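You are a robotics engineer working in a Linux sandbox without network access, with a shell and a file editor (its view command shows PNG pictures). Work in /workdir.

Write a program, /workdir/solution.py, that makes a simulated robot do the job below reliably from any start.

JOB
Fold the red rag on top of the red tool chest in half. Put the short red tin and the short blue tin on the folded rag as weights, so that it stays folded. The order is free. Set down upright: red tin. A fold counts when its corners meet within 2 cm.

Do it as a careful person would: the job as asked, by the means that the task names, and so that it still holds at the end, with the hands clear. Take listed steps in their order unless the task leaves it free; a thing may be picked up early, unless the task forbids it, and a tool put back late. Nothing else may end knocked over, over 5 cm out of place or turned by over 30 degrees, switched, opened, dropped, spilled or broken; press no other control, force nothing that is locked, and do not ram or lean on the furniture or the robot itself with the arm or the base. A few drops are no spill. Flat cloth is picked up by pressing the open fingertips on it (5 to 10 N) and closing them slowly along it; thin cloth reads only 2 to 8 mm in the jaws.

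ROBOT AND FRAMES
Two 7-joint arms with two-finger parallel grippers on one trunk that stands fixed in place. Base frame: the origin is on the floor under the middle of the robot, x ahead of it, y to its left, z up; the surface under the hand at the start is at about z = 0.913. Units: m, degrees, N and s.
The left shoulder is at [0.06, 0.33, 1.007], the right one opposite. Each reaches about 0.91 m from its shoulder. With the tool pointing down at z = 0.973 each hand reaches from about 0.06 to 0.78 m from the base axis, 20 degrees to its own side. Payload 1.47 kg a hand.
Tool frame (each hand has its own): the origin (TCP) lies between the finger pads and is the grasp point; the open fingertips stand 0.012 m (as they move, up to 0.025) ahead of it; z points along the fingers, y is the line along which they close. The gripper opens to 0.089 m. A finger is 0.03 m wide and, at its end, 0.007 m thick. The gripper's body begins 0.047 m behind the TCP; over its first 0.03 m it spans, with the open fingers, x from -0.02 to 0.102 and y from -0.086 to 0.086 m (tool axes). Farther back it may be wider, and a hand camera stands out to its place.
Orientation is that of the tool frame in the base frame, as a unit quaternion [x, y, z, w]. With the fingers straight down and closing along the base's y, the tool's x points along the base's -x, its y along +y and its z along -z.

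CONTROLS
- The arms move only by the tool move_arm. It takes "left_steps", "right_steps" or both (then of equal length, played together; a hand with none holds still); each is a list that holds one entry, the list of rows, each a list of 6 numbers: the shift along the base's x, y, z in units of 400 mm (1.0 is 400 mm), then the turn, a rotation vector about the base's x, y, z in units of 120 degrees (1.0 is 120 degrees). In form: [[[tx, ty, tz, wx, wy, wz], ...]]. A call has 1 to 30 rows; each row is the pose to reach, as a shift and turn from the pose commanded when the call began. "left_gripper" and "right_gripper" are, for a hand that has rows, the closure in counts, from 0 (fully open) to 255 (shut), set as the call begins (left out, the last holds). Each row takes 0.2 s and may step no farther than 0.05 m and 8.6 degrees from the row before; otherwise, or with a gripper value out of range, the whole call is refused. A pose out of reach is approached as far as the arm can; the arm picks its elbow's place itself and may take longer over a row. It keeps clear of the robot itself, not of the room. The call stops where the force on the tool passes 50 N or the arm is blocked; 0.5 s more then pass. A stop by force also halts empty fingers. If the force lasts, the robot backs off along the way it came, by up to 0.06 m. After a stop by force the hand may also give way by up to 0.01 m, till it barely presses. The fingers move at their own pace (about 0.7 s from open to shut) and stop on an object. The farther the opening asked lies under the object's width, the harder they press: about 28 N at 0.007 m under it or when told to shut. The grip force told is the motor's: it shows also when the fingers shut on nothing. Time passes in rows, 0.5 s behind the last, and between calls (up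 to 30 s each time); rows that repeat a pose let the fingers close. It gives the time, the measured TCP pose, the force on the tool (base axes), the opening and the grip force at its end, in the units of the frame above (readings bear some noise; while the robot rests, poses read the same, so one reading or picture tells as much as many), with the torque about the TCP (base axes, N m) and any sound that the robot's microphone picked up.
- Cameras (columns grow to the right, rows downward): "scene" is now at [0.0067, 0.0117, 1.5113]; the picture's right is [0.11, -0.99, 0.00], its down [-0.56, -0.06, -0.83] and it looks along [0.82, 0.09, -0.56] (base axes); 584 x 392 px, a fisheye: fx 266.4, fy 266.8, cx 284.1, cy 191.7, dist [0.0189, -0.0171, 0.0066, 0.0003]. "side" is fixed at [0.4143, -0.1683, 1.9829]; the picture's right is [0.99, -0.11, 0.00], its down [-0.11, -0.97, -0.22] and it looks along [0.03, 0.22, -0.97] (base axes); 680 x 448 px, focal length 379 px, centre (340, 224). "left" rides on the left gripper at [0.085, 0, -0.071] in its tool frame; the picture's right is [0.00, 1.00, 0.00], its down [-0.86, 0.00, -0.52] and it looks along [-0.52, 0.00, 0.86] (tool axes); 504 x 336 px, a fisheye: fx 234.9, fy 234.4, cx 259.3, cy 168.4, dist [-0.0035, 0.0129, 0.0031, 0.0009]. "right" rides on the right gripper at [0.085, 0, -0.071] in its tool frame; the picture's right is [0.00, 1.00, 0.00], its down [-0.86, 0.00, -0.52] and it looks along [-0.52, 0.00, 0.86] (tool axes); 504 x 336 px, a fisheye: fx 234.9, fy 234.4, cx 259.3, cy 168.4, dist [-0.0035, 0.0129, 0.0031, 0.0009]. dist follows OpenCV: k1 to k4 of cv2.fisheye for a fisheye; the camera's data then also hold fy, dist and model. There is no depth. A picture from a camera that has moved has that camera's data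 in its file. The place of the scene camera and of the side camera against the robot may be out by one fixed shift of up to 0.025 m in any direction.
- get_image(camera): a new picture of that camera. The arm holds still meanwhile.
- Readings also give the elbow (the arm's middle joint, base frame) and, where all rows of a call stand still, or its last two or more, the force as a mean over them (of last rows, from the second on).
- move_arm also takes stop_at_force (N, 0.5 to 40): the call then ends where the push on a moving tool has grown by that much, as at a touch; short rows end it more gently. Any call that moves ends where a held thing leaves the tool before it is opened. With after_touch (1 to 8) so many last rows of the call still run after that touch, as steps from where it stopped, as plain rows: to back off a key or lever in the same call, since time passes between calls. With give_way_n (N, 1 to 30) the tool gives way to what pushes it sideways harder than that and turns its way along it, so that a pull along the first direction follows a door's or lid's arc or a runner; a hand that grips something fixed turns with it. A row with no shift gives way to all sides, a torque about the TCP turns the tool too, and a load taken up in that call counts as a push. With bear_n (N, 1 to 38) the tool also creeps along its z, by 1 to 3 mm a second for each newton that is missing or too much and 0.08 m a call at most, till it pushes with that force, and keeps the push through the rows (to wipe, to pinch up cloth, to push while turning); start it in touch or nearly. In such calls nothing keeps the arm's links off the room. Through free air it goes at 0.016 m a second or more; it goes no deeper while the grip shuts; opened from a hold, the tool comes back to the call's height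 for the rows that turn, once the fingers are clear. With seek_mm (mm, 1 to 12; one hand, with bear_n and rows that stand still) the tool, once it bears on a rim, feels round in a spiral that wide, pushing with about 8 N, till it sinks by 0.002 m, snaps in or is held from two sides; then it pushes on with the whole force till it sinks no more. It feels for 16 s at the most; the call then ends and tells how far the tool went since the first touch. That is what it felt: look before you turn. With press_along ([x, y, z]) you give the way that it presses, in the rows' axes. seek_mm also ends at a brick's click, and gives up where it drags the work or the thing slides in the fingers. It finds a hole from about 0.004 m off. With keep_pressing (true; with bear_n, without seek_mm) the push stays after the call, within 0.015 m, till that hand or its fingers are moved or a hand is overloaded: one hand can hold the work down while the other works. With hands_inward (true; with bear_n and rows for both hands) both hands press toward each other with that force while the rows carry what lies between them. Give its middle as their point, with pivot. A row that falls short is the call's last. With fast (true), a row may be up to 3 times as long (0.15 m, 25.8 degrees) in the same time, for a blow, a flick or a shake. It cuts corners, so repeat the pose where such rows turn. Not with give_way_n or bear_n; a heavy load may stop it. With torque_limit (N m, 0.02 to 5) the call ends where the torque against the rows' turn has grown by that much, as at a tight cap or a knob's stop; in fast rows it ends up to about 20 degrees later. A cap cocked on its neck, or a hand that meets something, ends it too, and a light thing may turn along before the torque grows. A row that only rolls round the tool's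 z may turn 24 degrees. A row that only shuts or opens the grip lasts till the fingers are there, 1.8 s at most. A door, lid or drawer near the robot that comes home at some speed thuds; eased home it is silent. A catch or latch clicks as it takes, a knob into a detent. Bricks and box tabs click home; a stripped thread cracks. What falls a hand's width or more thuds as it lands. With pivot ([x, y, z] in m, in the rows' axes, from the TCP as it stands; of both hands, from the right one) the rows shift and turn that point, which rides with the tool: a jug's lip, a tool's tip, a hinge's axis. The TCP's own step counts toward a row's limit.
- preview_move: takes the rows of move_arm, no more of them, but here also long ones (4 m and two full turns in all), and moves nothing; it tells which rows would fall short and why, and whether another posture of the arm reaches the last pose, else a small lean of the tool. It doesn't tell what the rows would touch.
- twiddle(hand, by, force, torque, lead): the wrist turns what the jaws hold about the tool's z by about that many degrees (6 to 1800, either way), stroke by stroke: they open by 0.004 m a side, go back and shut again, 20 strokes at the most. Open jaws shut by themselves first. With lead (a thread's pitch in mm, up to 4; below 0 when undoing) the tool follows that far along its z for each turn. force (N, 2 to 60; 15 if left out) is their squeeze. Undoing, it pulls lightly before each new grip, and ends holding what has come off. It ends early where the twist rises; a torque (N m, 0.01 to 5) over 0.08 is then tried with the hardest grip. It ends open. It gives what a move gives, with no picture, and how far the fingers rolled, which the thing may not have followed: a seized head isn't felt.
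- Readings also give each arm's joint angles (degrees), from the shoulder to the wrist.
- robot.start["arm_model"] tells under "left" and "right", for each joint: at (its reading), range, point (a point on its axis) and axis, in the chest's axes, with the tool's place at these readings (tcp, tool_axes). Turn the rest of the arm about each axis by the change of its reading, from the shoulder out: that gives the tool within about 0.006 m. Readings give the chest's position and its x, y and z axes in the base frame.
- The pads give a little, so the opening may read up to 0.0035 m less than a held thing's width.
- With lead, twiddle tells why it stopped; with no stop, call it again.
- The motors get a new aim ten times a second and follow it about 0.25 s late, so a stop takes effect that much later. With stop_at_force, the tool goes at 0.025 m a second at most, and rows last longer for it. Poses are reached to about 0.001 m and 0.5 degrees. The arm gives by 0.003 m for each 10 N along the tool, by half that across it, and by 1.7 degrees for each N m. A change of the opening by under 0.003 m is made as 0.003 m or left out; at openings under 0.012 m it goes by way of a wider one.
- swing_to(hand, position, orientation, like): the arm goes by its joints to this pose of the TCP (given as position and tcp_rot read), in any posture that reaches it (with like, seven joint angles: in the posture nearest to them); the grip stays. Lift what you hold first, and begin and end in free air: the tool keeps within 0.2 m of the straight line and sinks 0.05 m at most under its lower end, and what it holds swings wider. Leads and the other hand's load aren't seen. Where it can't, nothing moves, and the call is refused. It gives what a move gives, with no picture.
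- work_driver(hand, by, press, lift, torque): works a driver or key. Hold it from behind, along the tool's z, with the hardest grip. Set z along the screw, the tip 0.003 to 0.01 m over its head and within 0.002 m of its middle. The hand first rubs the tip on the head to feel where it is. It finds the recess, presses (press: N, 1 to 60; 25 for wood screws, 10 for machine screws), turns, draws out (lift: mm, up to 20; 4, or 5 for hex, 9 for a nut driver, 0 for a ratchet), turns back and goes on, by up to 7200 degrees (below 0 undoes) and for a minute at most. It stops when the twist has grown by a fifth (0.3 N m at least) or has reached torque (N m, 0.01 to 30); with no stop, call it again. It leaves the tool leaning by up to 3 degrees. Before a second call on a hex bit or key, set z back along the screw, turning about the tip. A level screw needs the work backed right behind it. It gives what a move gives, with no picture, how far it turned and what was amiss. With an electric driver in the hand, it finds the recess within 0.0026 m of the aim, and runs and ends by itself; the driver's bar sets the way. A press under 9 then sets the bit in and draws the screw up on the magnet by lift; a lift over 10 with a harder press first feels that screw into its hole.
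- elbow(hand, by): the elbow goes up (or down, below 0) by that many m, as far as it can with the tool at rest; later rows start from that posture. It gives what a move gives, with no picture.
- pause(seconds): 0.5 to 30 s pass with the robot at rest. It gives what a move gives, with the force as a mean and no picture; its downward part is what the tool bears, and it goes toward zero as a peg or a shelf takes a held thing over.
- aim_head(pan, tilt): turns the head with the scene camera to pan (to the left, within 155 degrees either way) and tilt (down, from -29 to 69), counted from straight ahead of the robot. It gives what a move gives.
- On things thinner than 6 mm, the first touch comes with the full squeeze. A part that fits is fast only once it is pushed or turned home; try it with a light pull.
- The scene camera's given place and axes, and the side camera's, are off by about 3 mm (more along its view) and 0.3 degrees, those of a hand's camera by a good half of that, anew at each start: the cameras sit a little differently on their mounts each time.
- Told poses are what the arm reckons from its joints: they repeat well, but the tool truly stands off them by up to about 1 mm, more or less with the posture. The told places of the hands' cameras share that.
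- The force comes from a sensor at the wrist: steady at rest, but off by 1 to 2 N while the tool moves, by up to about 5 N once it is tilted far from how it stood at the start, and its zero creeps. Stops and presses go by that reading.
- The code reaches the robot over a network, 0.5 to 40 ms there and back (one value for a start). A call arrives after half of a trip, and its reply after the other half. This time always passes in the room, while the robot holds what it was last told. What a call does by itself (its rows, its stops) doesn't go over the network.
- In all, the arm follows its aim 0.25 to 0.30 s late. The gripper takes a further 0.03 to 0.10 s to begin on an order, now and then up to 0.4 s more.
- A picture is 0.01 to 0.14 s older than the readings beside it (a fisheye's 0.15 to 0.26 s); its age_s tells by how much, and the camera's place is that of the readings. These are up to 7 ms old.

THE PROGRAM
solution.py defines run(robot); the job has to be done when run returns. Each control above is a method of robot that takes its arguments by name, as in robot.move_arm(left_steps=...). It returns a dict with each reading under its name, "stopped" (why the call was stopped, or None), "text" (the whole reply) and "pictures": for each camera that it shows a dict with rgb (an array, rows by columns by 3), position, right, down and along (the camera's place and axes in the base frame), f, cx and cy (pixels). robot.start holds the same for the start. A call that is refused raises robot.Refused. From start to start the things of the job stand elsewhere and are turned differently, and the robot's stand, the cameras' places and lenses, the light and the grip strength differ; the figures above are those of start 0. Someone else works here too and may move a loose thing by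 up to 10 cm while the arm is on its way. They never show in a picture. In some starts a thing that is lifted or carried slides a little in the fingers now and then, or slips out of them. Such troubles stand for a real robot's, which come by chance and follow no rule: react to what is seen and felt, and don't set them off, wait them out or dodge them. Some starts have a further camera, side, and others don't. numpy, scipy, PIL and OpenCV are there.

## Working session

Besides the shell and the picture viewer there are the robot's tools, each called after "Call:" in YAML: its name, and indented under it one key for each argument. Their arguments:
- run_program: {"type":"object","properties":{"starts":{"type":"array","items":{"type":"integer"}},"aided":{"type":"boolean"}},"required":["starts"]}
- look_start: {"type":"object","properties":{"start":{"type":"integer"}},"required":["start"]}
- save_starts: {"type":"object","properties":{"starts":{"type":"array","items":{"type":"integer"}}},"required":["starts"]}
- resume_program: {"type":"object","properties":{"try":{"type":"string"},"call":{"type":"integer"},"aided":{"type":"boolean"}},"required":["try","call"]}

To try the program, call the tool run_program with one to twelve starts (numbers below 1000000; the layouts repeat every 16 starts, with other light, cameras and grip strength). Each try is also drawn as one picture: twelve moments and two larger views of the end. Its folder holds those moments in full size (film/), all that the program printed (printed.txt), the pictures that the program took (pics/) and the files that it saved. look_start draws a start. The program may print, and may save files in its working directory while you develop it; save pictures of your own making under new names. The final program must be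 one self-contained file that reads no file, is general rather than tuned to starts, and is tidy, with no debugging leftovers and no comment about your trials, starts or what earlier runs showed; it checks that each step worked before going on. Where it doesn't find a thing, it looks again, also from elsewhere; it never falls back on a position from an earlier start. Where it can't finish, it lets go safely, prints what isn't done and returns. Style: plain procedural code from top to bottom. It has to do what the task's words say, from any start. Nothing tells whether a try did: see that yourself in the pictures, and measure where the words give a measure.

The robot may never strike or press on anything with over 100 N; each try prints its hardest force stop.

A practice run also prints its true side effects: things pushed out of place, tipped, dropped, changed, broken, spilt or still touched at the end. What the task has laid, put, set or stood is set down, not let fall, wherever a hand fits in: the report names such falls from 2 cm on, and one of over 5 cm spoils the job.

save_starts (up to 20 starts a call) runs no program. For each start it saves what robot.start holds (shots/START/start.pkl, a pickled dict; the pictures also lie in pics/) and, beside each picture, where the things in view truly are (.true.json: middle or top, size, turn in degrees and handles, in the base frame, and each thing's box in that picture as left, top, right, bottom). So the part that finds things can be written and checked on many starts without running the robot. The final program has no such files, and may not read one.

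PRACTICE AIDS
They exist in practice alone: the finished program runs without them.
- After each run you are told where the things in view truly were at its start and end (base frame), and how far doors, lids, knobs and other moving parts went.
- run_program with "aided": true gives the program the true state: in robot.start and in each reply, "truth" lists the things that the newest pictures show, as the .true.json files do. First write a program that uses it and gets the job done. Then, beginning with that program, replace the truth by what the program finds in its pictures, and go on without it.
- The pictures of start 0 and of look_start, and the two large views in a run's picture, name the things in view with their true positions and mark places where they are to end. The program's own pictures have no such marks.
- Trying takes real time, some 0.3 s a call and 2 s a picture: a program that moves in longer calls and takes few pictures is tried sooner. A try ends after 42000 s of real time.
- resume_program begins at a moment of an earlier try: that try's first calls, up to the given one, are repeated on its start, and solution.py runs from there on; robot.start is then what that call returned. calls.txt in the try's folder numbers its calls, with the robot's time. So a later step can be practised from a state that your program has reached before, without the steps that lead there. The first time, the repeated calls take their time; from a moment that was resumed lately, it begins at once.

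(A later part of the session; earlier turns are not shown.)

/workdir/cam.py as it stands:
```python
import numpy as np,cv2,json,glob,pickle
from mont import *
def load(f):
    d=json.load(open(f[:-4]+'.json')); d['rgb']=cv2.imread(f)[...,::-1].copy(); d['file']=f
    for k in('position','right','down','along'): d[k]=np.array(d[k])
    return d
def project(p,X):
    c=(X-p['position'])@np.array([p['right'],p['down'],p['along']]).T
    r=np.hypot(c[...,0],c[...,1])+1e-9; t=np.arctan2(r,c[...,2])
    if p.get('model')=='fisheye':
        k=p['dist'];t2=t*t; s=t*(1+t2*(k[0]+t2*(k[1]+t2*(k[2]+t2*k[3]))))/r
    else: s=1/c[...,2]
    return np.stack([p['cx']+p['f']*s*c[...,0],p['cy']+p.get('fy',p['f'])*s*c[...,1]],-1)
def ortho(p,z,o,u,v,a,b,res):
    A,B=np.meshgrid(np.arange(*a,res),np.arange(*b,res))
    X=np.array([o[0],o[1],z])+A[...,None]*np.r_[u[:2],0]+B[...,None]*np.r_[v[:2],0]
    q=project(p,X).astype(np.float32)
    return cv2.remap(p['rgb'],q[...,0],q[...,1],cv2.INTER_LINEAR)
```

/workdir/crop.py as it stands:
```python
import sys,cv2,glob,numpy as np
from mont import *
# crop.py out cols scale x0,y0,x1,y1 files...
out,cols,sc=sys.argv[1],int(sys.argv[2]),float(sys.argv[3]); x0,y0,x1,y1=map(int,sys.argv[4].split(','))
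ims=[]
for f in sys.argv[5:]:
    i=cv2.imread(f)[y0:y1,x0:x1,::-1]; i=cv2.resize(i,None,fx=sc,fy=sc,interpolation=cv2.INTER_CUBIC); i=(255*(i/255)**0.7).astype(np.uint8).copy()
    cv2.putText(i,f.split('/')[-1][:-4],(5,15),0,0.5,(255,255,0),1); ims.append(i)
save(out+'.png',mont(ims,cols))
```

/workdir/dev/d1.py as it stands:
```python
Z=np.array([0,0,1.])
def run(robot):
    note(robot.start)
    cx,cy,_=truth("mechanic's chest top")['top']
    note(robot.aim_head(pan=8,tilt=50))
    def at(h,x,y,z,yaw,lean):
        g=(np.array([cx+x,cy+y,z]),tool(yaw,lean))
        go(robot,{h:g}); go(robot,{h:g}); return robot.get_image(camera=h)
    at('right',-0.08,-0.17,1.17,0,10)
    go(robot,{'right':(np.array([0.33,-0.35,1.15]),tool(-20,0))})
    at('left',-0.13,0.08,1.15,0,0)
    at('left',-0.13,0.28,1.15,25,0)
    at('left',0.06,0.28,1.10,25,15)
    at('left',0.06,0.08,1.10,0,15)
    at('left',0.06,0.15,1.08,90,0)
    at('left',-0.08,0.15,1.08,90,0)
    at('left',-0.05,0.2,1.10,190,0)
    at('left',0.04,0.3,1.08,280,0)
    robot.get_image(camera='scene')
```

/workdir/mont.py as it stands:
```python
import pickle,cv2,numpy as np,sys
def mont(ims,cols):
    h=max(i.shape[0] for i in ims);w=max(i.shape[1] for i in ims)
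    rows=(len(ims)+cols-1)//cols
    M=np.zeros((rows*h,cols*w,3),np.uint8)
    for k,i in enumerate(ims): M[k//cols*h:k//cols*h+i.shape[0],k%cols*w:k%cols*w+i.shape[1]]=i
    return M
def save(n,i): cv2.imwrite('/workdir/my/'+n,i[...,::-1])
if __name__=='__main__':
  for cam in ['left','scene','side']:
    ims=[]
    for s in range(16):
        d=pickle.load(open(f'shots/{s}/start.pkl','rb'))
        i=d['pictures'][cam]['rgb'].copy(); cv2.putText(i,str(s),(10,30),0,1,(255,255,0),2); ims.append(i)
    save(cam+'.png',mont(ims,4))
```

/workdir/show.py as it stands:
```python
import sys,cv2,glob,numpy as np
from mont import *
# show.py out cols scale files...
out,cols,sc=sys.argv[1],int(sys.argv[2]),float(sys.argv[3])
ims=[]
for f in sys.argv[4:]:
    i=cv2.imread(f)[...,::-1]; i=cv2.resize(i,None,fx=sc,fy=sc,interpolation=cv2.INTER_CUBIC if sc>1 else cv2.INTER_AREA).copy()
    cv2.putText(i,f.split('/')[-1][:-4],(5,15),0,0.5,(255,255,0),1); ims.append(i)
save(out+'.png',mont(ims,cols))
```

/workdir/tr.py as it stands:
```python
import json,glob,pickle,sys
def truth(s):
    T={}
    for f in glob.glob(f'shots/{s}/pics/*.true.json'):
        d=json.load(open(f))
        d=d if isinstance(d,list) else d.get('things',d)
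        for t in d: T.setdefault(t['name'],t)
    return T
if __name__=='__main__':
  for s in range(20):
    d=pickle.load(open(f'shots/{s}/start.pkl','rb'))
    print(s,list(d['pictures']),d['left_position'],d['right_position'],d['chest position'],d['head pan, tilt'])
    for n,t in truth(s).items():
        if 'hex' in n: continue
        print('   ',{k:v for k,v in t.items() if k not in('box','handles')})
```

Call:
run_program:
  starts: [0,1,2,3,4,5,7,9,10,13,14,15]
  aided: true

```text
start 0: the program ran to its end; ended at 32 s after 30 calls; force stops 0; side effects: none; picture: runs/010_start0/film.png
truly, at the start (base frame, m): shop rag middle [0.569, -0.051, 0.914], its own corners [[0.665, 0.149, 0.914], [0.38, 0.048, 0.914], [0.476, -0.241, 0.914], [0.761, -0.14, 0.914]], 100% lying open; mechanic's chest top top [0.57, 0.1, 0.913], turned -90.0 degrees; paste tin middle [0.683, 0.319, 0.948], turned -74.0 degrees; tips tin middle [0.418, 0.42, 0.938], turned 65.0 degrees; wax tin middle [0.53, 0.411, 0.943], turned 180.0 degrees; tee hex key middle [0.76, -0.025, 1.398], turned -90.0 degrees; mechanic chest wrenches drawer middle [0.496, 0.1, 0.836], slid to 0.0 (shut 0.0, open 0.344); tee hex key middle [0.76, -0.19, 1.395], turned -90.0 degrees
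truly, at the end (base frame, m): shop rag middle [0.569, -0.051, 0.914], its own corners [[0.665, 0.149, 0.914], [0.38, 0.048, 0.914], [0.476, -0.241, 0.914], [0.761, -0.14, 0.914]], 100% lying open; mechanic's chest top top [0.57, 0.1, 0.913], turned -90.0 degrees; paste tin middle [0.683, 0.319, 0.948], turned -74.0 degrees; tips tin middle [0.418, 0.42, 0.938], turned 65.0 degrees; wax tin middle [0.53, 0.411, 0.943], turned 180.0 degrees; mechanic chest wrenches drawer middle [0.496, 0.1, 0.836], slid to 0.0 (shut 0.0, open 0.344); tee hex key middle [0.76, 0.47, 1.407], turned -90.0 degrees; tee hex key middle [0.76, 0.305, 1.404], turned -90.0 degrees; tip twelve drawer middle [0.679, -0.62, 1.157], slid to 0.0 (shut 0.0, open 0.144); tip twenty drawer middle [0.679, -0.62, 1.229], slid to 0.0 (shut 0.0, open 0.144)
truly, parts that move: mechanic chest wrenches drawer slides from 0 (shut) to 344 (open) mm: 0 at the start, 0 to 0 on the way, 0 at the end; mechanic chest sockets drawer slides from 0 (shut) to 344 (open) mm: 0 at the start, 0 to 0 on the way, 0 at the end; tip twelve drawer slides from 0 (shut) to 144 (open) mm: 0 at the start, 0 to 0 on the way, 0 at the end; tip five drawer slides from 0 (shut) to 144 (open) mm: 0 at the start, 0 to 0 on the way, 0 at the end; mechanic chest drills drawer slides from 0 (shut) to 344 (open) mm: 0 at the start, 0 to 0 on the way, 0 at the end; tip twenty drawer slides from 0 (shut) to 144 (open) mm: 0 at the start, 0 to 0 on the way, 0 at the end

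start 1: the program ran to its end; ended at 31 s after 30 calls; force stops 0; side effects: none; picture: runs/010_start1/film.png
truly, at the start (base frame, m): shop rag middle [0.569, -0.101, 0.914], its own corners [[0.665, 0.099, 0.914], [0.38, -0.002, 0.914], [0.476, -0.291, 0.914], [0.761, -0.19, 0.914]], 100% lying open; mechanic's chest top top [0.57, 0.05, 0.913], turned -90.0 degrees; paste tin middle [0.401, 0.363, 0.948], turned -100.0 degrees; tips tin middle [0.769, 0.361, 0.938], turned -4.0 degrees; wax tin middle [0.61, 0.33, 0.943], turned 180.0 degrees; mechanic chest wrenches drawer middle [0.496, 0.05, 0.836], slid to 0.0 (shut 0.0, open 0.344); tee hex key middle [0.76, -0.075, 1.398], turned -90.0 degrees
truly, at the end (base frame, m): shop rag middle [0.569, -0.101, 0.914], its own corners [[0.665, 0.099, 0.914], [0.38, -0.002, 0.914], [0.476, -0.291, 0.914], [0.761, -0.19, 0.914]], 100% lying open; mechanic's chest top top [0.57, 0.05, 0.913], turned -90.0 degrees; paste tin middle [0.401, 0.363, 0.948], turned -100.0 degrees; tips tin middle [0.769, 0.361, 0.938], turned -4.0 degrees; wax tin middle [0.61, 0.33, 0.943], turned 180.0 degrees; mechanic chest wrenches drawer middle [0.496, 0.05, 0.836], slid to 0.0 (shut 0.0, open 0.344); tee hex key middle [0.76, 0.42, 1.407], turned -90.0 degrees; tee hex key middle [0.76, 0.255, 1.404], turned -90.0 degrees
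truly, parts that move: mechanic chest wrenches drawer slides from 0 (shut) to 344 (open) mm: 0 at the start, 0 to 0 on the way, 0 at the end; mechanic chest sockets drawer slides from 0 (shut) to 344 (open) mm: 0 at the start, 0 to 0 on the way, 0 at the end; mechanic chest drills drawer slides from 0 (shut) to 344 (open) mm: 0 at the start, 0 to 0 on the way, 0 at the end

start 2: the program ran to its end; ended at 33 s after 30 calls; force stops 0; side effects: none; picture: runs/010_start2/film.png
truly, at the start (base frame, m): shop rag middle [0.569, -0.051, 0.914], its own corners [[0.665, 0.149, 0.914], [0.38, 0.048, 0.914], [0.476, -0.241, 0.914], [0.761, -0.14, 0.914]], 100% lying open; mechanic's chest top top [0.57, 0.1, 0.913], turned -90.0 degrees; paste tin middle [0.526, 0.225, 0.948], turned 21.0 degrees; tips tin middle [0.671, 0.225, 0.938], turned 174.0 degrees; mechanic chest wrenches drawer middle [0.496, 0.1, 0.836], slid to 0.0 (shut 0.0, open 0.344); wax tin middle [0.602, 0.38, 0.943], turned 180.0 degrees
truly, at the end (base frame, m): shop rag middle [0.569, -0.051, 0.914], its own corners [[0.665, 0.149, 0.914], [0.38, 0.048, 0.914], [0.476, -0.241, 0.914], [0.761, -0.14, 0.914]], 100% lying open; mechanic's chest top top [0.57, 0.1, 0.913], turned -90.0 degrees; paste tin middle [0.526, 0.225, 0.948], turned 21.0 degrees; tips tin middle [0.671, 0.225, 0.938], turned 174.0 degrees; wax tin middle [0.602, 0.38, 0.943], turned 180.0 degrees; mechanic chest wrenches drawer middle [0.496, 0.1, 0.836], slid to 0.0 (shut 0.0, open 0.344); tee hex key middle [0.76, 0.47, 1.407], turned -90.0 degrees; tee hex key middle [0.76, 0.305, 1.404], turned -90.0 degrees
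truly, parts that move: mechanic chest wrenches drawer slides from 0 (shut) to 344 (open) mm: 0 at the start, 0 to 0 on the way, 0 at the end; mechanic chest sockets drawer slides from 0 (shut) to 344 (open) mm: 0 at the start, 0 to 0 on the way, 0 at the end; tip twelve drawer slides from 0 (shut) to 144 (open) mm: 0 at the start, 0 to 0 on the way, 0 at the end; tip five drawer slides from 0 (shut) to 144 (open) mm: 0 at the start, 0 to 0 on the way, 0 at the end; tip twenty drawer slides from 0 (shut) to 144 (open) mm: 0 at the start, 0 to 0 on the way, 0 at the end; mechanic chest drills drawer slides from 0 (shut) to 344 (open) mm: 0 at the start, 0 to 0 on the way, 0 at the end

start 3: the program ran to its end; ended at 31 s after 30 calls; force stops 0; side effects: none; picture: runs/010_start3/film.png
truly, at the start (base frame, m): shop rag middle [0.519, -0.101, 0.914], its own corners [[0.615, 0.099, 0.914], [0.33, -0.002, 0.914], [0.426, -0.291, 0.914], [0.711, -0.19, 0.914]], 100% lying open; mechanic's chest top top [0.52, 0.05, 0.913], turned -90.0 degrees; paste tin middle [0.677, 0.201, 0.948], turned 113.0 degrees; tips tin middle [0.69, 0.131, 0.938], turned 175.0 degrees; mechanic chest wrenches drawer middle [0.446, 0.05, 0.836], slid to 0.0 (shut 0.0, open 0.344); wax tin middle [0.613, 0.33, 0.943], turned 180.0 degrees; tee hex key middle [0.71, -0.075, 1.398], turned -90.0 degrees; tee hex key middle [0.71, -0.24, 1.395], turned -90.0 degrees; tee hex key middle [0.71, 0.09, 1.401], turned -90.0 degrees; tee hex key middle [0.71, 0.255, 1.404], turned -90.0 degrees
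truly, at the end (base frame, m): shop rag middle [0.519, -0.101, 0.914], its own corners [[0.615, 0.099, 0.914], [0.33, -0.002, 0.914], [0.426, -0.291, 0.914], [0.711, -0.19, 0.914]], 100% lying open; mechanic's chest top top [0.52, 0.05, 0.913], turned -90.0 degrees; paste tin middle [0.677, 0.201, 0.948], turned 113.0 degrees; tips tin middle [0.69, 0.131, 0.938], turned 175.0 degrees; wax tin middle [0.613, 0.33, 0.943], turned 180.0 degrees; mechanic chest wrenches drawer middle [0.446, 0.05, 0.836], slid to 0.0 (shut 0.0, open 0.344); tee hex key middle [0.71, 0.42, 1.407], turned -90.0 degrees; tee hex key middle [0.71, 0.255, 1.404], turned -90.0 degrees; tip twelve drawer middle [0.629, -0.67, 1.157], slid to 0.0 (shut 0.0, open 0.144)
truly, parts that move: mechanic chest wrenches drawer slides from 0 (shut) to 344 (open) mm: 0 at the start, 0 to 0 on the way, 0 at the end; mechanic chest sockets drawer slides from 0 (shut) to 344 (open) mm: 0 at the start, 0 to 0 on the way, 0 at the end; tip twelve drawer slides from 0 (shut) to 144 (open) mm: 0 at the start, 0 to 0 on the way, 0 at the end; tip five drawer slides from 0 (shut) to 144 (open) mm: 0 at the start, 0 to 0 on the way, 0 at the end; mechanic chest drills drawer slides from 0 (shut) to 344 (open) mm: 0 at the start, 0 to 0 on the way, 0 at the end

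start 4: the program ran to its end; ended at 33 s after 30 calls; force stops 0; side effects: none; picture: runs/010_start4/film.png
truly, at the start (base frame, m): shop rag middle [0.569, -0.001, 0.914], its own corners [[0.665, 0.199, 0.914], [0.38, 0.098, 0.914], [0.476, -0.191, 0.914], [0.761, -0.09, 0.914]], 100% lying open; mechanic's chest top top [0.57, 0.15, 0.913], turned -90.0 degrees; paste tin middle [0.561, 0.349, 0.948], turned -77.0 degrees; tips tin middle [0.772, 0.252, 0.938], turned 144.0 degrees; mechanic chest wrenches drawer middle [0.496, 0.15, 0.836], slid to 0.0 (shut 0.0, open 0.344); tee hex key middle [0.76, -0.14, 1.395], turned -90.0 degrees
truly, at the end (base frame, m): shop rag middle [0.569, -0.001, 0.914], its own corners [[0.665, 0.199, 0.914], [0.38, 0.098, 0.914], [0.476, -0.191, 0.914], [0.761, -0.09, 0.914]], 100% lying open; mechanic's chest top top [0.57, 0.15, 0.913], turned -90.0 degrees; paste tin middle [0.561, 0.349, 0.948], turned -77.0 degrees; tips tin middle [0.772, 0.252, 0.938], turned 144.0 degrees; wax tin middle [0.648, 0.43, 0.943], turned 180.0 degrees; mechanic chest wrenches drawer middle [0.496, 0.15, 0.836], slid to 0.0 (shut 0.0, open 0.344); tee hex key middle [0.76, 0.52, 1.407], turned -90.0 degrees; tee hex key middle [0.76, 0.355, 1.404], turned -90.0 degrees; tip twelve drawer middle [0.679, -0.57, 1.157], slid to 0.0 (shut 0.0, open 0.144); tip five drawer middle [0.679, -0.57, 1.085], slid to 0.0 (shut 0.0, open 0.144); tip twenty drawer middle [0.679, -0.57, 1.229], slid to 0.0 (shut 0.0, open 0.144); shroud five drawer middle [0.679, -0.57, 1.301], slid to 0.0 (shut 0.0, open 0.144)
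truly, parts that move: mechanic chest wrenches drawer slides from 0 (shut) to 344 (open) mm: 0 at the start, 0 to 0 on the way, 0 at the end; mechanic chest sockets drawer slides from 0 (shut) to 344 (open) mm: 0 at the start, 0 to 0 on the way, 0 at the end; tip twelve drawer slides from 0 (shut) to 144 (open) mm: 0 at the start, 0 to 0 on the way, 0 at the end; tip five drawer slides from 0 (shut) to 144 (open) mm: 0 at the start, 0 to 0 on the way, 0 at the end; tip twenty drawer slides from 0 (shut) to 144 (open) mm: 0 at the start, 0 to 0 on the way, 0 at the end; shroud five drawer slides from 0 (shut) to 144 (open) mm: 0 at the start, 0 to 0 on the way, 0 at the end; mechanic chest drills drawer slides from 0 (shut) to 344 (open) mm: 0 at the start, 0 to 0 on the way, 0 at the end

start 5: the program ran to its end; ended at 30 s after 30 calls; force stops 0; side effects: none; picture: runs/010_start5/film.png
truly, at the start (base frame, m): shop rag middle [0.519, -0.051, 0.914], its own corners [[0.615, 0.149, 0.914], [0.33, 0.048, 0.914], [0.426, -0.241, 0.914], [0.711, -0.14, 0.914]], 100% lying open; mechanic's chest top top [0.52, 0.1, 0.913], turned -90.0 degrees; paste tin middle [0.359, 0.359, 0.948], turned -14.0 degrees; tips tin middle [0.563, 0.229, 0.938], turned -129.0 degrees; wax tin middle [0.48, 0.44, 0.943], turned 180.0 degrees; mechanic chest wrenches drawer middle [0.446, 0.1, 0.836], slid to 0.0 (shut 0.0, open 0.344); tee hex key middle [0.71, -0.025, 1.398], turned -90.0 degrees; tee hex key middle [0.71, -0.19, 1.395], turned -90.0 degrees; tee hex key middle [0.71, 0.305, 1.404], turned -90.0 degrees; mechanic chest sockets drawer middle [0.446, 0.1, 0.761], slid to 0.0 (shut 0.0, open 0.344); tee hex key middle [0.71, 0.14,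 1.401], turned -90.0 degrees
truly, at the end (base frame, m): shop rag middle [0.519, -0.051, 0.914], its own corners [[0.615, 0.149, 0.914], [0.33, 0.048, 0.914], [0.426, -0.241, 0.914], [0.711, -0.14, 0.914]], 100% lying open; mechanic's chest top top [0.52, 0.1, 0.913], turned -90.0 degrees; paste tin middle [0.359, 0.359, 0.948], turned -14.0 degrees; tips tin middle [0.563, 0.229, 0.938], turned -129.0 degrees; wax tin middle [0.48, 0.44, 0.943], turned 180.0 degrees; mechanic chest wrenches drawer middle [0.446, 0.1, 0.836], slid to 0.0 (shut 0.0, open 0.344); tee hex key middle [0.71, 0.47, 1.407], turned -90.0 degrees; tee hex key middle [0.71, 0.305, 1.404], turned -90.0 degrees
truly, parts that move: mechanic chest wrenches drawer slides from 0 (shut) to 344 (open) mm: 0 at the start, 0 to 0 on the way, 0 at the end; mechanic chest sockets drawer slides from 0 (shut) to 344 (open) mm: 0 at the start, 0 to 0 on the way, 0 at the end; tip twelve drawer slides from 0 (shut) to 144 (open) mm: 0 at the start, 0 to 0 on the way, 0 at the end; tip five drawer slides from 0 (shut) to 144 (open) mm: 0 at the start, 0 to 0 on the way, 0 at the end; tip twenty drawer slides from 0 (shut) to 144 (open) mm: 0 at the start, 0 to 0 on the way, 0 at the end; mechanic chest drills drawer slides from 0 (shut) to 344 (open) mm: 0 at the start, 0 to 0 on the way, 0 at the end

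start 7: the program ran to its end; ended at 31 s after 30 calls; force stops 0; side effects: none; picture: runs/010_start7/film.png
truly, at the start (base frame, m): shop rag middle [0.569, -0.101, 0.914], its own corners [[0.665, 0.099, 0.914], [0.38, -0.002, 0.914], [0.476, -0.291, 0.914], [0.761, -0.189, 0.914]], 100% lying open; mechanic's chest top top [0.57, 0.05, 0.913], turned -90.0 degrees; paste tin middle [0.584, 0.32, 0.948], turned -125.0 degrees; tips tin middle [0.754, 0.176, 0.938], turned -124.0 degrees; mechanic chest wrenches drawer middle [0.496, 0.05, 0.836], slid to 0.0 (shut 0.0, open 0.344); mechanic chest sockets drawer middle [0.496, 0.05, 0.761], slid to 0.0 (shut 0.0, open 0.344); wax tin middle [0.694, 0.33, 0.943], turned 180.0 degrees
truly, at the end (base frame, m): shop rag middle [0.569, -0.101, 0.914], its own corners [[0.665, 0.099, 0.914], [0.38, -0.002, 0.914], [0.476, -0.291, 0.914], [0.761, -0.189, 0.914]], 100% lying open; mechanic's chest top top [0.57, 0.05, 0.913], turned -90.0 degrees; paste tin middle [0.584, 0.32, 0.948], turned -125.0 degrees; tips tin middle [0.754, 0.176, 0.938], turned -124.0 degrees; wax tin middle [0.694, 0.33, 0.943], turned 180.0 degrees; mechanic chest wrenches drawer middle [0.496, 0.05, 0.836], slid to 0.0 (shut 0.0, open 0.344); tee hex key middle [0.76, 0.42, 1.407], turned -90.0 degrees; tee hex key middle [0.76, 0.255, 1.404], turned -90.0 degrees
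truly, parts that move: mechanic chest wrenches drawer slides from 0 (shut) to 344 (open) mm: 0 at the start, 0 to 0 on the way, 0 at the end; mechanic chest sockets drawer slides from 0 (shut) to 344 (open) mm: 0 at the start, 0 to 0 on the way, 0 at the end; mechanic chest drills drawer slides from 0 (shut) to 344 (open) mm: 0 at the start, 0 to 0 on the way, 0 at the end

start 9: the program ran to its end; ended at 29 s after 30 calls; force stops 0; side effects: none; picture: runs/010_start9/film.png
truly, at the start (base frame, m): shop rag middle [0.569, -0.101, 0.914], its own corners [[0.665, 0.099, 0.914], [0.38, -0.002, 0.914], [0.476, -0.291, 0.914], [0.761, -0.19, 0.914]], 100% lying open; mechanic's chest top top [0.57, 0.05, 0.913], turned -90.0 degrees; paste tin middle [0.444, 0.193, 0.948], turned 33.0 degrees; tips tin middle [0.617, 0.3, 0.938], turned 177.0 degrees; wax tin middle [0.53, 0.284, 0.943], turned 180.0 degrees; mechanic chest wrenches drawer middle [0.496, 0.05, 0.836], slid to 0.0 (shut 0.0, open 0.344)
truly, at the end (base frame, m): shop rag middle [0.569, -0.101, 0.914], its own corners [[0.665, 0.099, 0.914], [0.38, -0.002, 0.914], [0.476, -0.291, 0.914], [0.761, -0.19, 0.914]], 100% lying open; mechanic's chest top top [0.57, 0.05, 0.913], turned -90.0 degrees; paste tin middle [0.444, 0.193, 0.948], turned 33.0 degrees; tips tin middle [0.617, 0.3, 0.938], turned 177.0 degrees; wax tin middle [0.53, 0.284, 0.943], turned 180.0 degrees; mechanic chest wrenches drawer middle [0.496, 0.05, 0.836], slid to 0.0 (shut 0.0, open 0.344); tee hex key middle [0.76, 0.42, 1.407], turned -90.0 degrees; tee hex key middle [0.76, 0.255, 1.404], turned -90.0 degrees
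truly, parts that move: mechanic chest wrenches drawer slides from 0 (shut) to 344 (open) mm: 0 at the start, 0 to 0 on the way, 0 at the end; mechanic chest sockets drawer slides from 0 (shut) to 344 (open) mm: 0 at the start, 0 to 0 on the way, 0 at the end; mechanic chest drills drawer slides from 0 (shut) to 344 (open) mm: 0 at the start, 0 to 0 on the way, 0 at the end

start 10: the program ran to its end; ended at 29 s after 30 calls; force stops 0; side effects: none; picture: runs/010_start10/film.png
truly, at the start (base frame, m): shop rag middle [0.519, -0.001, 0.914], its own corners [[0.615, 0.199, 0.914], [0.33, 0.098, 0.914], [0.426, -0.191, 0.914], [0.711, -0.089, 0.914]], 100% lying open; mechanic's chest top top [0.52, 0.15, 0.913], turned -90.0 degrees; paste tin middle [0.345, 0.391, 0.948], turned 58.0 degrees; tips tin middle [0.671, 0.272, 0.938], turned 41.0 degrees; wax tin middle [0.48, 0.397, 0.943], turned 180.0 degrees; mechanic chest wrenches drawer middle [0.446, 0.15, 0.836], slid to 0.0 (shut 0.0, open 0.344); mechanic chest sockets drawer middle [0.446, 0.15, 0.761], slid to 0.0 (shut 0.0, open 0.344); tee hex key middle [0.71, 0.19, 1.401], turned -90.0 degrees; tee hex key middle [0.71, 0.355, 1.404], turned -90.0 degrees
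truly, at the end (base frame, m): shop rag middle [0.519, -0.001, 0.914], its own corners [[0.615, 0.199, 0.914], [0.33, 0.098, 0.914], [0.426, -0.191, 0.914], [0.711, -0.089, 0.914]], 100% lying open; mechanic's chest top top [0.52, 0.15, 0.913], turned -90.0 degrees; paste tin middle [0.345, 0.391, 0.948], turned 58.0 degrees; tips tin middle [0.671, 0.272, 0.938], turned 41.0 degrees; wax tin middle [0.48, 0.397, 0.943], turned 180.0 degrees; tip twelve drawer middle [0.629, -0.57, 1.157], slid to 0.0 (shut 0.0, open 0.144); tip five drawer middle [0.629, -0.57, 1.085], slid to 0.0 (shut 0.0, open 0.144); tip twenty drawer middle [0.629, -0.57, 1.229], slid to 0.0 (shut 0.0, open 0.144); shroud five drawer middle [0.629, -0.57, 1.301], slid to 0.0 (shut 0.0, open 0.144); mechanic chest wrenches drawer middle [0.446, 0.15, 0.836], slid to 0.0 (shut 0.0, open 0.344); tee hex key middle [0.71, 0.52, 1.407], turned -90.0 degrees; tee hex key middle [0.71, 0.355, 1.404], turned -90.0 degrees; shroud twelve drawer middle [0.629, -0.57, 1.373], slid to 0.0 (shut 0.0, open 0.144)
truly, parts that move: mechanic chest wrenches drawer slides from 0 (shut) to 344 (open) mm: 0 at the start, 0 to 0 on the way, 0 at the end; mechanic chest sockets drawer slides from 0 (shut) to 344 (open) mm: 0 at the start, 0 to 0 on the way, 0 at the end; tip twelve drawer slides from 0 (shut) to 144 (open) mm: 0 at the start, 0 to 0 on the way, 0 at the end; tip five drawer slides from 0 (shut) to 144 (open) mm: 0 at the start, 0 to 0 on the way, 0 at the end; tip twenty drawer slides from 0 (shut) to 144 (open) mm: 0 at the start, 0 to 0 on the way, 0 at the end; shroud five drawer slides from 0 (shut) to 144 (open) mm: 0 at the start, 0 to 0 on the way, 0 at the end; shroud twelve drawer slides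 from 0 (shut) to 144 (open) mm: 0 at the start, 0 to 0 on the way, 0 at the end; mechanic chest drills drawer slides from 0 (shut) to 344 (open) mm: 0 at the start, 0 to 0 on the way, 0 at the end

start 13: the program ran to its end; ended at 31 s after 30 calls; force stops 0; side effects: none; picture: runs/010_start13/film.png
truly, at the start (base frame, m): shop rag middle [0.569, -0.051, 0.914], its own corners [[0.665, 0.149, 0.914], [0.38, 0.048, 0.914], [0.476, -0.241, 0.914], [0.761, -0.14, 0.914]], 100% lying open; mechanic's chest top top [0.57, 0.1, 0.913], turned -90.0 degrees; paste tin middle [0.528, 0.296, 0.948], turned 109.0 degrees; tips tin middle [0.638, 0.318, 0.938], turned 123.0 degrees; wax tin middle [0.436, 0.38, 0.943], turned 180.0 degrees; mechanic chest wrenches drawer middle [0.496, 0.1, 0.836], slid to 0.0 (shut 0.0, open 0.344); tee hex key middle [0.76, -0.025, 1.398], turned -90.0 degrees
truly, at the end (base frame, m): shop rag middle [0.569, -0.051, 0.914], its own corners [[0.665, 0.149, 0.914], [0.38, 0.048, 0.914], [0.476, -0.241, 0.914], [0.761, -0.14, 0.914]], 100% lying open; mechanic's chest top top [0.57, 0.1, 0.913], turned -90.0 degrees; paste tin middle [0.528, 0.296, 0.948], turned 109.0 degrees; tips tin middle [0.638, 0.318, 0.938], turned 123.0 degrees; wax tin middle [0.436, 0.38, 0.943], turned 180.0 degrees; mechanic chest wrenches drawer middle [0.496, 0.1, 0.836], slid to 0.0 (shut 0.0, open 0.344); tee hex key middle [0.76, 0.47, 1.407], turned -90.0 degrees; tee hex key middle [0.76, 0.305, 1.404], turned -90.0 degrees; tip twelve drawer middle [0.679, -0.62, 1.157], slid to 0.0 (shut 0.0, open 0.144); tip twenty drawer middle [0.679, -0.62, 1.229], slid to 0.0 (shut 0.0, open 0.144)
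truly, parts that move: mechanic chest wrenches drawer slides from 0 (shut) to 344 (open) mm: 0 at the start, 0 to 0 on the way, 0 at the end; mechanic chest sockets drawer slides from 0 (shut) to 344 (open) mm: 0 at the start, 0 to 0 on the way, 0 at the end; tip twelve drawer slides from 0 (shut) to 144 (open) mm: 0 at the start, 0 to 0 on the way, 0 at the end; tip five drawer slides from 0 (shut) to 144 (open) mm: 0 at the start, 0 to 0 on the way, 0 at the end; tip twenty drawer slides from 0 (shut) to 144 (open) mm: 0 at the start, 0 to 0 on the way, 0 at the end; mechanic chest drills drawer slides from 0 (shut) to 344 (open) mm: 0 at the start, 0 to 0 on the way, 0 at the end

start 14: the program ran to its end; ended at 29 s after 30 calls; force stops 0; side effects: none; picture: runs/010_start14/film.png
truly, at the start (base frame, m): shop rag middle [0.519, -0.051, 0.914], its own corners [[0.615, 0.149, 0.914], [0.33, 0.048, 0.914], [0.426, -0.241, 0.914], [0.711, -0.14, 0.914]], 100% lying open; mechanic's chest top top [0.52, 0.1, 0.913], turned -90.0 degrees; paste tin middle [0.542, 0.199, 0.948], turned -63.0 degrees; tips tin middle [0.517, 0.389, 0.938], turned -18.0 degrees; wax tin middle [0.376, 0.38, 0.943], turned 180.0 degrees; mechanic chest wrenches drawer middle [0.446, 0.1, 0.836], slid to 0.0 (shut 0.0, open 0.344); tee hex key middle [0.71, -0.025, 1.398], turned -90.0 degrees; tee hex key middle [0.71, -0.19, 1.395], turned -90.0 degrees; mechanic chest sockets drawer middle [0.446, 0.1, 0.761], slid to 0.0 (shut 0.0, open 0.344)
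truly, at the end (base frame, m): shop rag middle [0.519, -0.051, 0.914], its own corners [[0.615, 0.149, 0.914], [0.33, 0.048, 0.914], [0.426, -0.241, 0.914], [0.711, -0.14, 0.914]], 100% lying open; mechanic's chest top top [0.52, 0.1, 0.913], turned -90.0 degrees; paste tin middle [0.542, 0.199, 0.948], turned -63.0 degrees; tips tin middle [0.517, 0.389, 0.938], turned -18.0 degrees; wax tin middle [0.376, 0.38, 0.943], turned 180.0 degrees; mechanic chest wrenches drawer middle [0.446, 0.1, 0.836], slid to 0.0 (shut 0.0, open 0.344); tee hex key middle [0.71, 0.47, 1.407], turned -90.0 degrees; tee hex key middle [0.71, 0.305, 1.404], turned -90.0 degrees; tip five drawer middle [0.629, -0.62, 1.085], slid to 0.0 (shut 0.0, open 0.144)
truly, parts that move: mechanic chest wrenches drawer slides from 0 (shut) to 344 (open) mm: 0 at the start, 0 to 0 on the way, 0 at the end; mechanic chest sockets drawer slides from 0 (shut) to 344 (open) mm: 0 at the start, 0 to 0 on the way, 0 at the end; tip five drawer slides from 0 (shut) to 144 (open) mm: 0 at the start, 0 to 0 on the way, 0 at the end; shroud five drawer slides from 0 (shut) to 144 (open) mm: 0 at the start, 0 to 0 on the way, 0 at the end; mechanic chest drills drawer slides from 0 (shut) to 344 (open) mm: 0 at the start, 0 to 0 on the way, 0 at the end

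start 15: the program ran to its end; ended at 33 s after 30 calls; force stops 0; side effects: none; picture: runs/010_start15/film.png
truly, at the start (base frame, m): shop rag middle [0.569, -0.001, 0.914], its own corners [[0.665, 0.199, 0.914], [0.38, 0.098, 0.914], [0.476, -0.191, 0.914], [0.761, -0.089, 0.914]], 100% lying open; mechanic's chest top top [0.57, 0.15, 0.913], turned -90.0 degrees; paste tin middle [0.486, 0.426, 0.948], turned 150.0 degrees; tips tin middle [0.731, 0.291, 0.938], turned 135.0 degrees; mechanic chest wrenches drawer middle [0.496, 0.15, 0.836], slid to 0.0 (shut 0.0, open 0.344); wax tin middle [0.58, 0.43, 0.943], turned 180.0 degrees
truly, at the end (base frame, m): shop rag middle [0.569, -0.001, 0.914], its own corners [[0.665, 0.199, 0.914], [0.38, 0.098, 0.914], [0.476, -0.191, 0.914], [0.761, -0.089, 0.914]], 100% lying open; mechanic's chest top top [0.57, 0.15, 0.913], turned -90.0 degrees; paste tin middle [0.486, 0.426, 0.948], turned 150.0 degrees; tips tin middle [0.731, 0.291, 0.938], turned 135.0 degrees; wax tin middle [0.58, 0.43, 0.943], turned 180.0 degrees; mechanic chest wrenches drawer middle [0.496, 0.15, 0.836], slid to 0.0 (shut 0.0, open 0.344); tee hex key middle [0.76, 0.52, 1.407], turned -90.0 degrees; tee hex key middle [0.76, 0.355, 1.404], turned -90.0 degrees; tip twelve drawer middle [0.679, -0.57, 1.157], slid to 0.0 (shut 0.0, open 0.144); tip five drawer middle [0.679, -0.57, 1.085], slid to 0.0 (shut 0.0, open 0.144); tip twenty drawer middle [0.679, -0.57, 1.229], slid to 0.0 (shut 0.0, open 0.144); shroud five drawer middle [0.679, -0.57, 1.301], slid to 0.0 (shut 0.0, open 0.144)
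truly, parts that move: mechanic chest wrenches drawer slides from 0 (shut) to 344 (open) mm: 0 at the start, 0 to 0 on the way, 0 at the end; mechanic chest sockets drawer slides from 0 (shut) to 344 (open) mm: 0 at the start, 0 to 0 on the way, 0 at the end; tip twelve drawer slides from 0 (shut) to 144 (open) mm: 0 at the start, 0 to 0 on the way, 0 at the end; tip five drawer slides from 0 (shut) to 144 (open) mm: 0 at the start, 0 to 0 on the way, 0 at the end; tip twenty drawer slides from 0 (shut) to 144 (open) mm: 0 at the start, 0 to 0 on the way, 0 at the end; mechanic chest drills drawer slides from 0 (shut) to 344 (open) mm: 0 at the start, 0 to 0 on the way, 0 at the end; shroud five drawer slides from 0 (shut) to 144 (open) mm: 0 at the start, 0 to 0 on the way, 0 at the end
```

```bash
cd /workdir
cat > data.py <<'E'
from cam import *
import tr
STARTS=[0,1,2,3,4,5,7,9,10,13,14,15]
def views(s): return [load(f) for f in sorted(glob.glob(f'/workdir/runs/010_start{s}/pics/*.png')) if '/000_' not in f]
def start(s): return pickle.load(open(f'/workdir/shots/{s}/start.pkl','rb'))
def truth(s):
    T=tr.truth(s)
    if s%16==4: T['wax tin']={'centre':[0.648,0.43,0.943],'size':[.048,.048,.06],'yaw':180,'tilt':0}
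    return T
E
python3 - <<'E'
from data import *
ims=[]
for s in (1,13):
    V=views(s); ims+= [V[i]['rgb'] for i in (0,2,3,4,5,8)]
save('a.png',mont(ims,3))
# unwrap labels
out=[]
for name in ('paste tin','tips tin','wax tin'):
    acc=0;wt=0
    for s in STARTS:
        t=truth(s)[name]
        if t['tilt']: continue
        r,h=t['size'][0]/2,t['size'][2]
        a,z=np.meshgrid(np.radians(np.arange(-180,180,0.8)+t['yaw']),np.arange(0.04,-0.04,-0.0004))
        n=np.stack([np.cos(a),np.sin(a),0*a],-1); X=np.array(t['centre'])+r*n+z[...,None]*[0,0,1]
        for p in views(s)[1:9]:
            d=p['position']-X;D=np.linalg.norm(d,axis=-1); q=project(p,X).astype(np.float32)
            w=np.clip((d*n).sum(-1)/D,0,1)**4/D**6*(q[...,1]<200)*(q[...,1]>0)*(abs(q[...,0]-255)<200)
            acc=acc+w[...,None]*cv2.remap(p['rgb'],q[...,0],q[...,1],1);wt=wt+w
    out.append(np.clip(acc/(wt[...,None]+1e-9)*1.5,0,255).astype(np.uint8))
save('b.png',mont(out,3))
E
```

```text
(no output)
```

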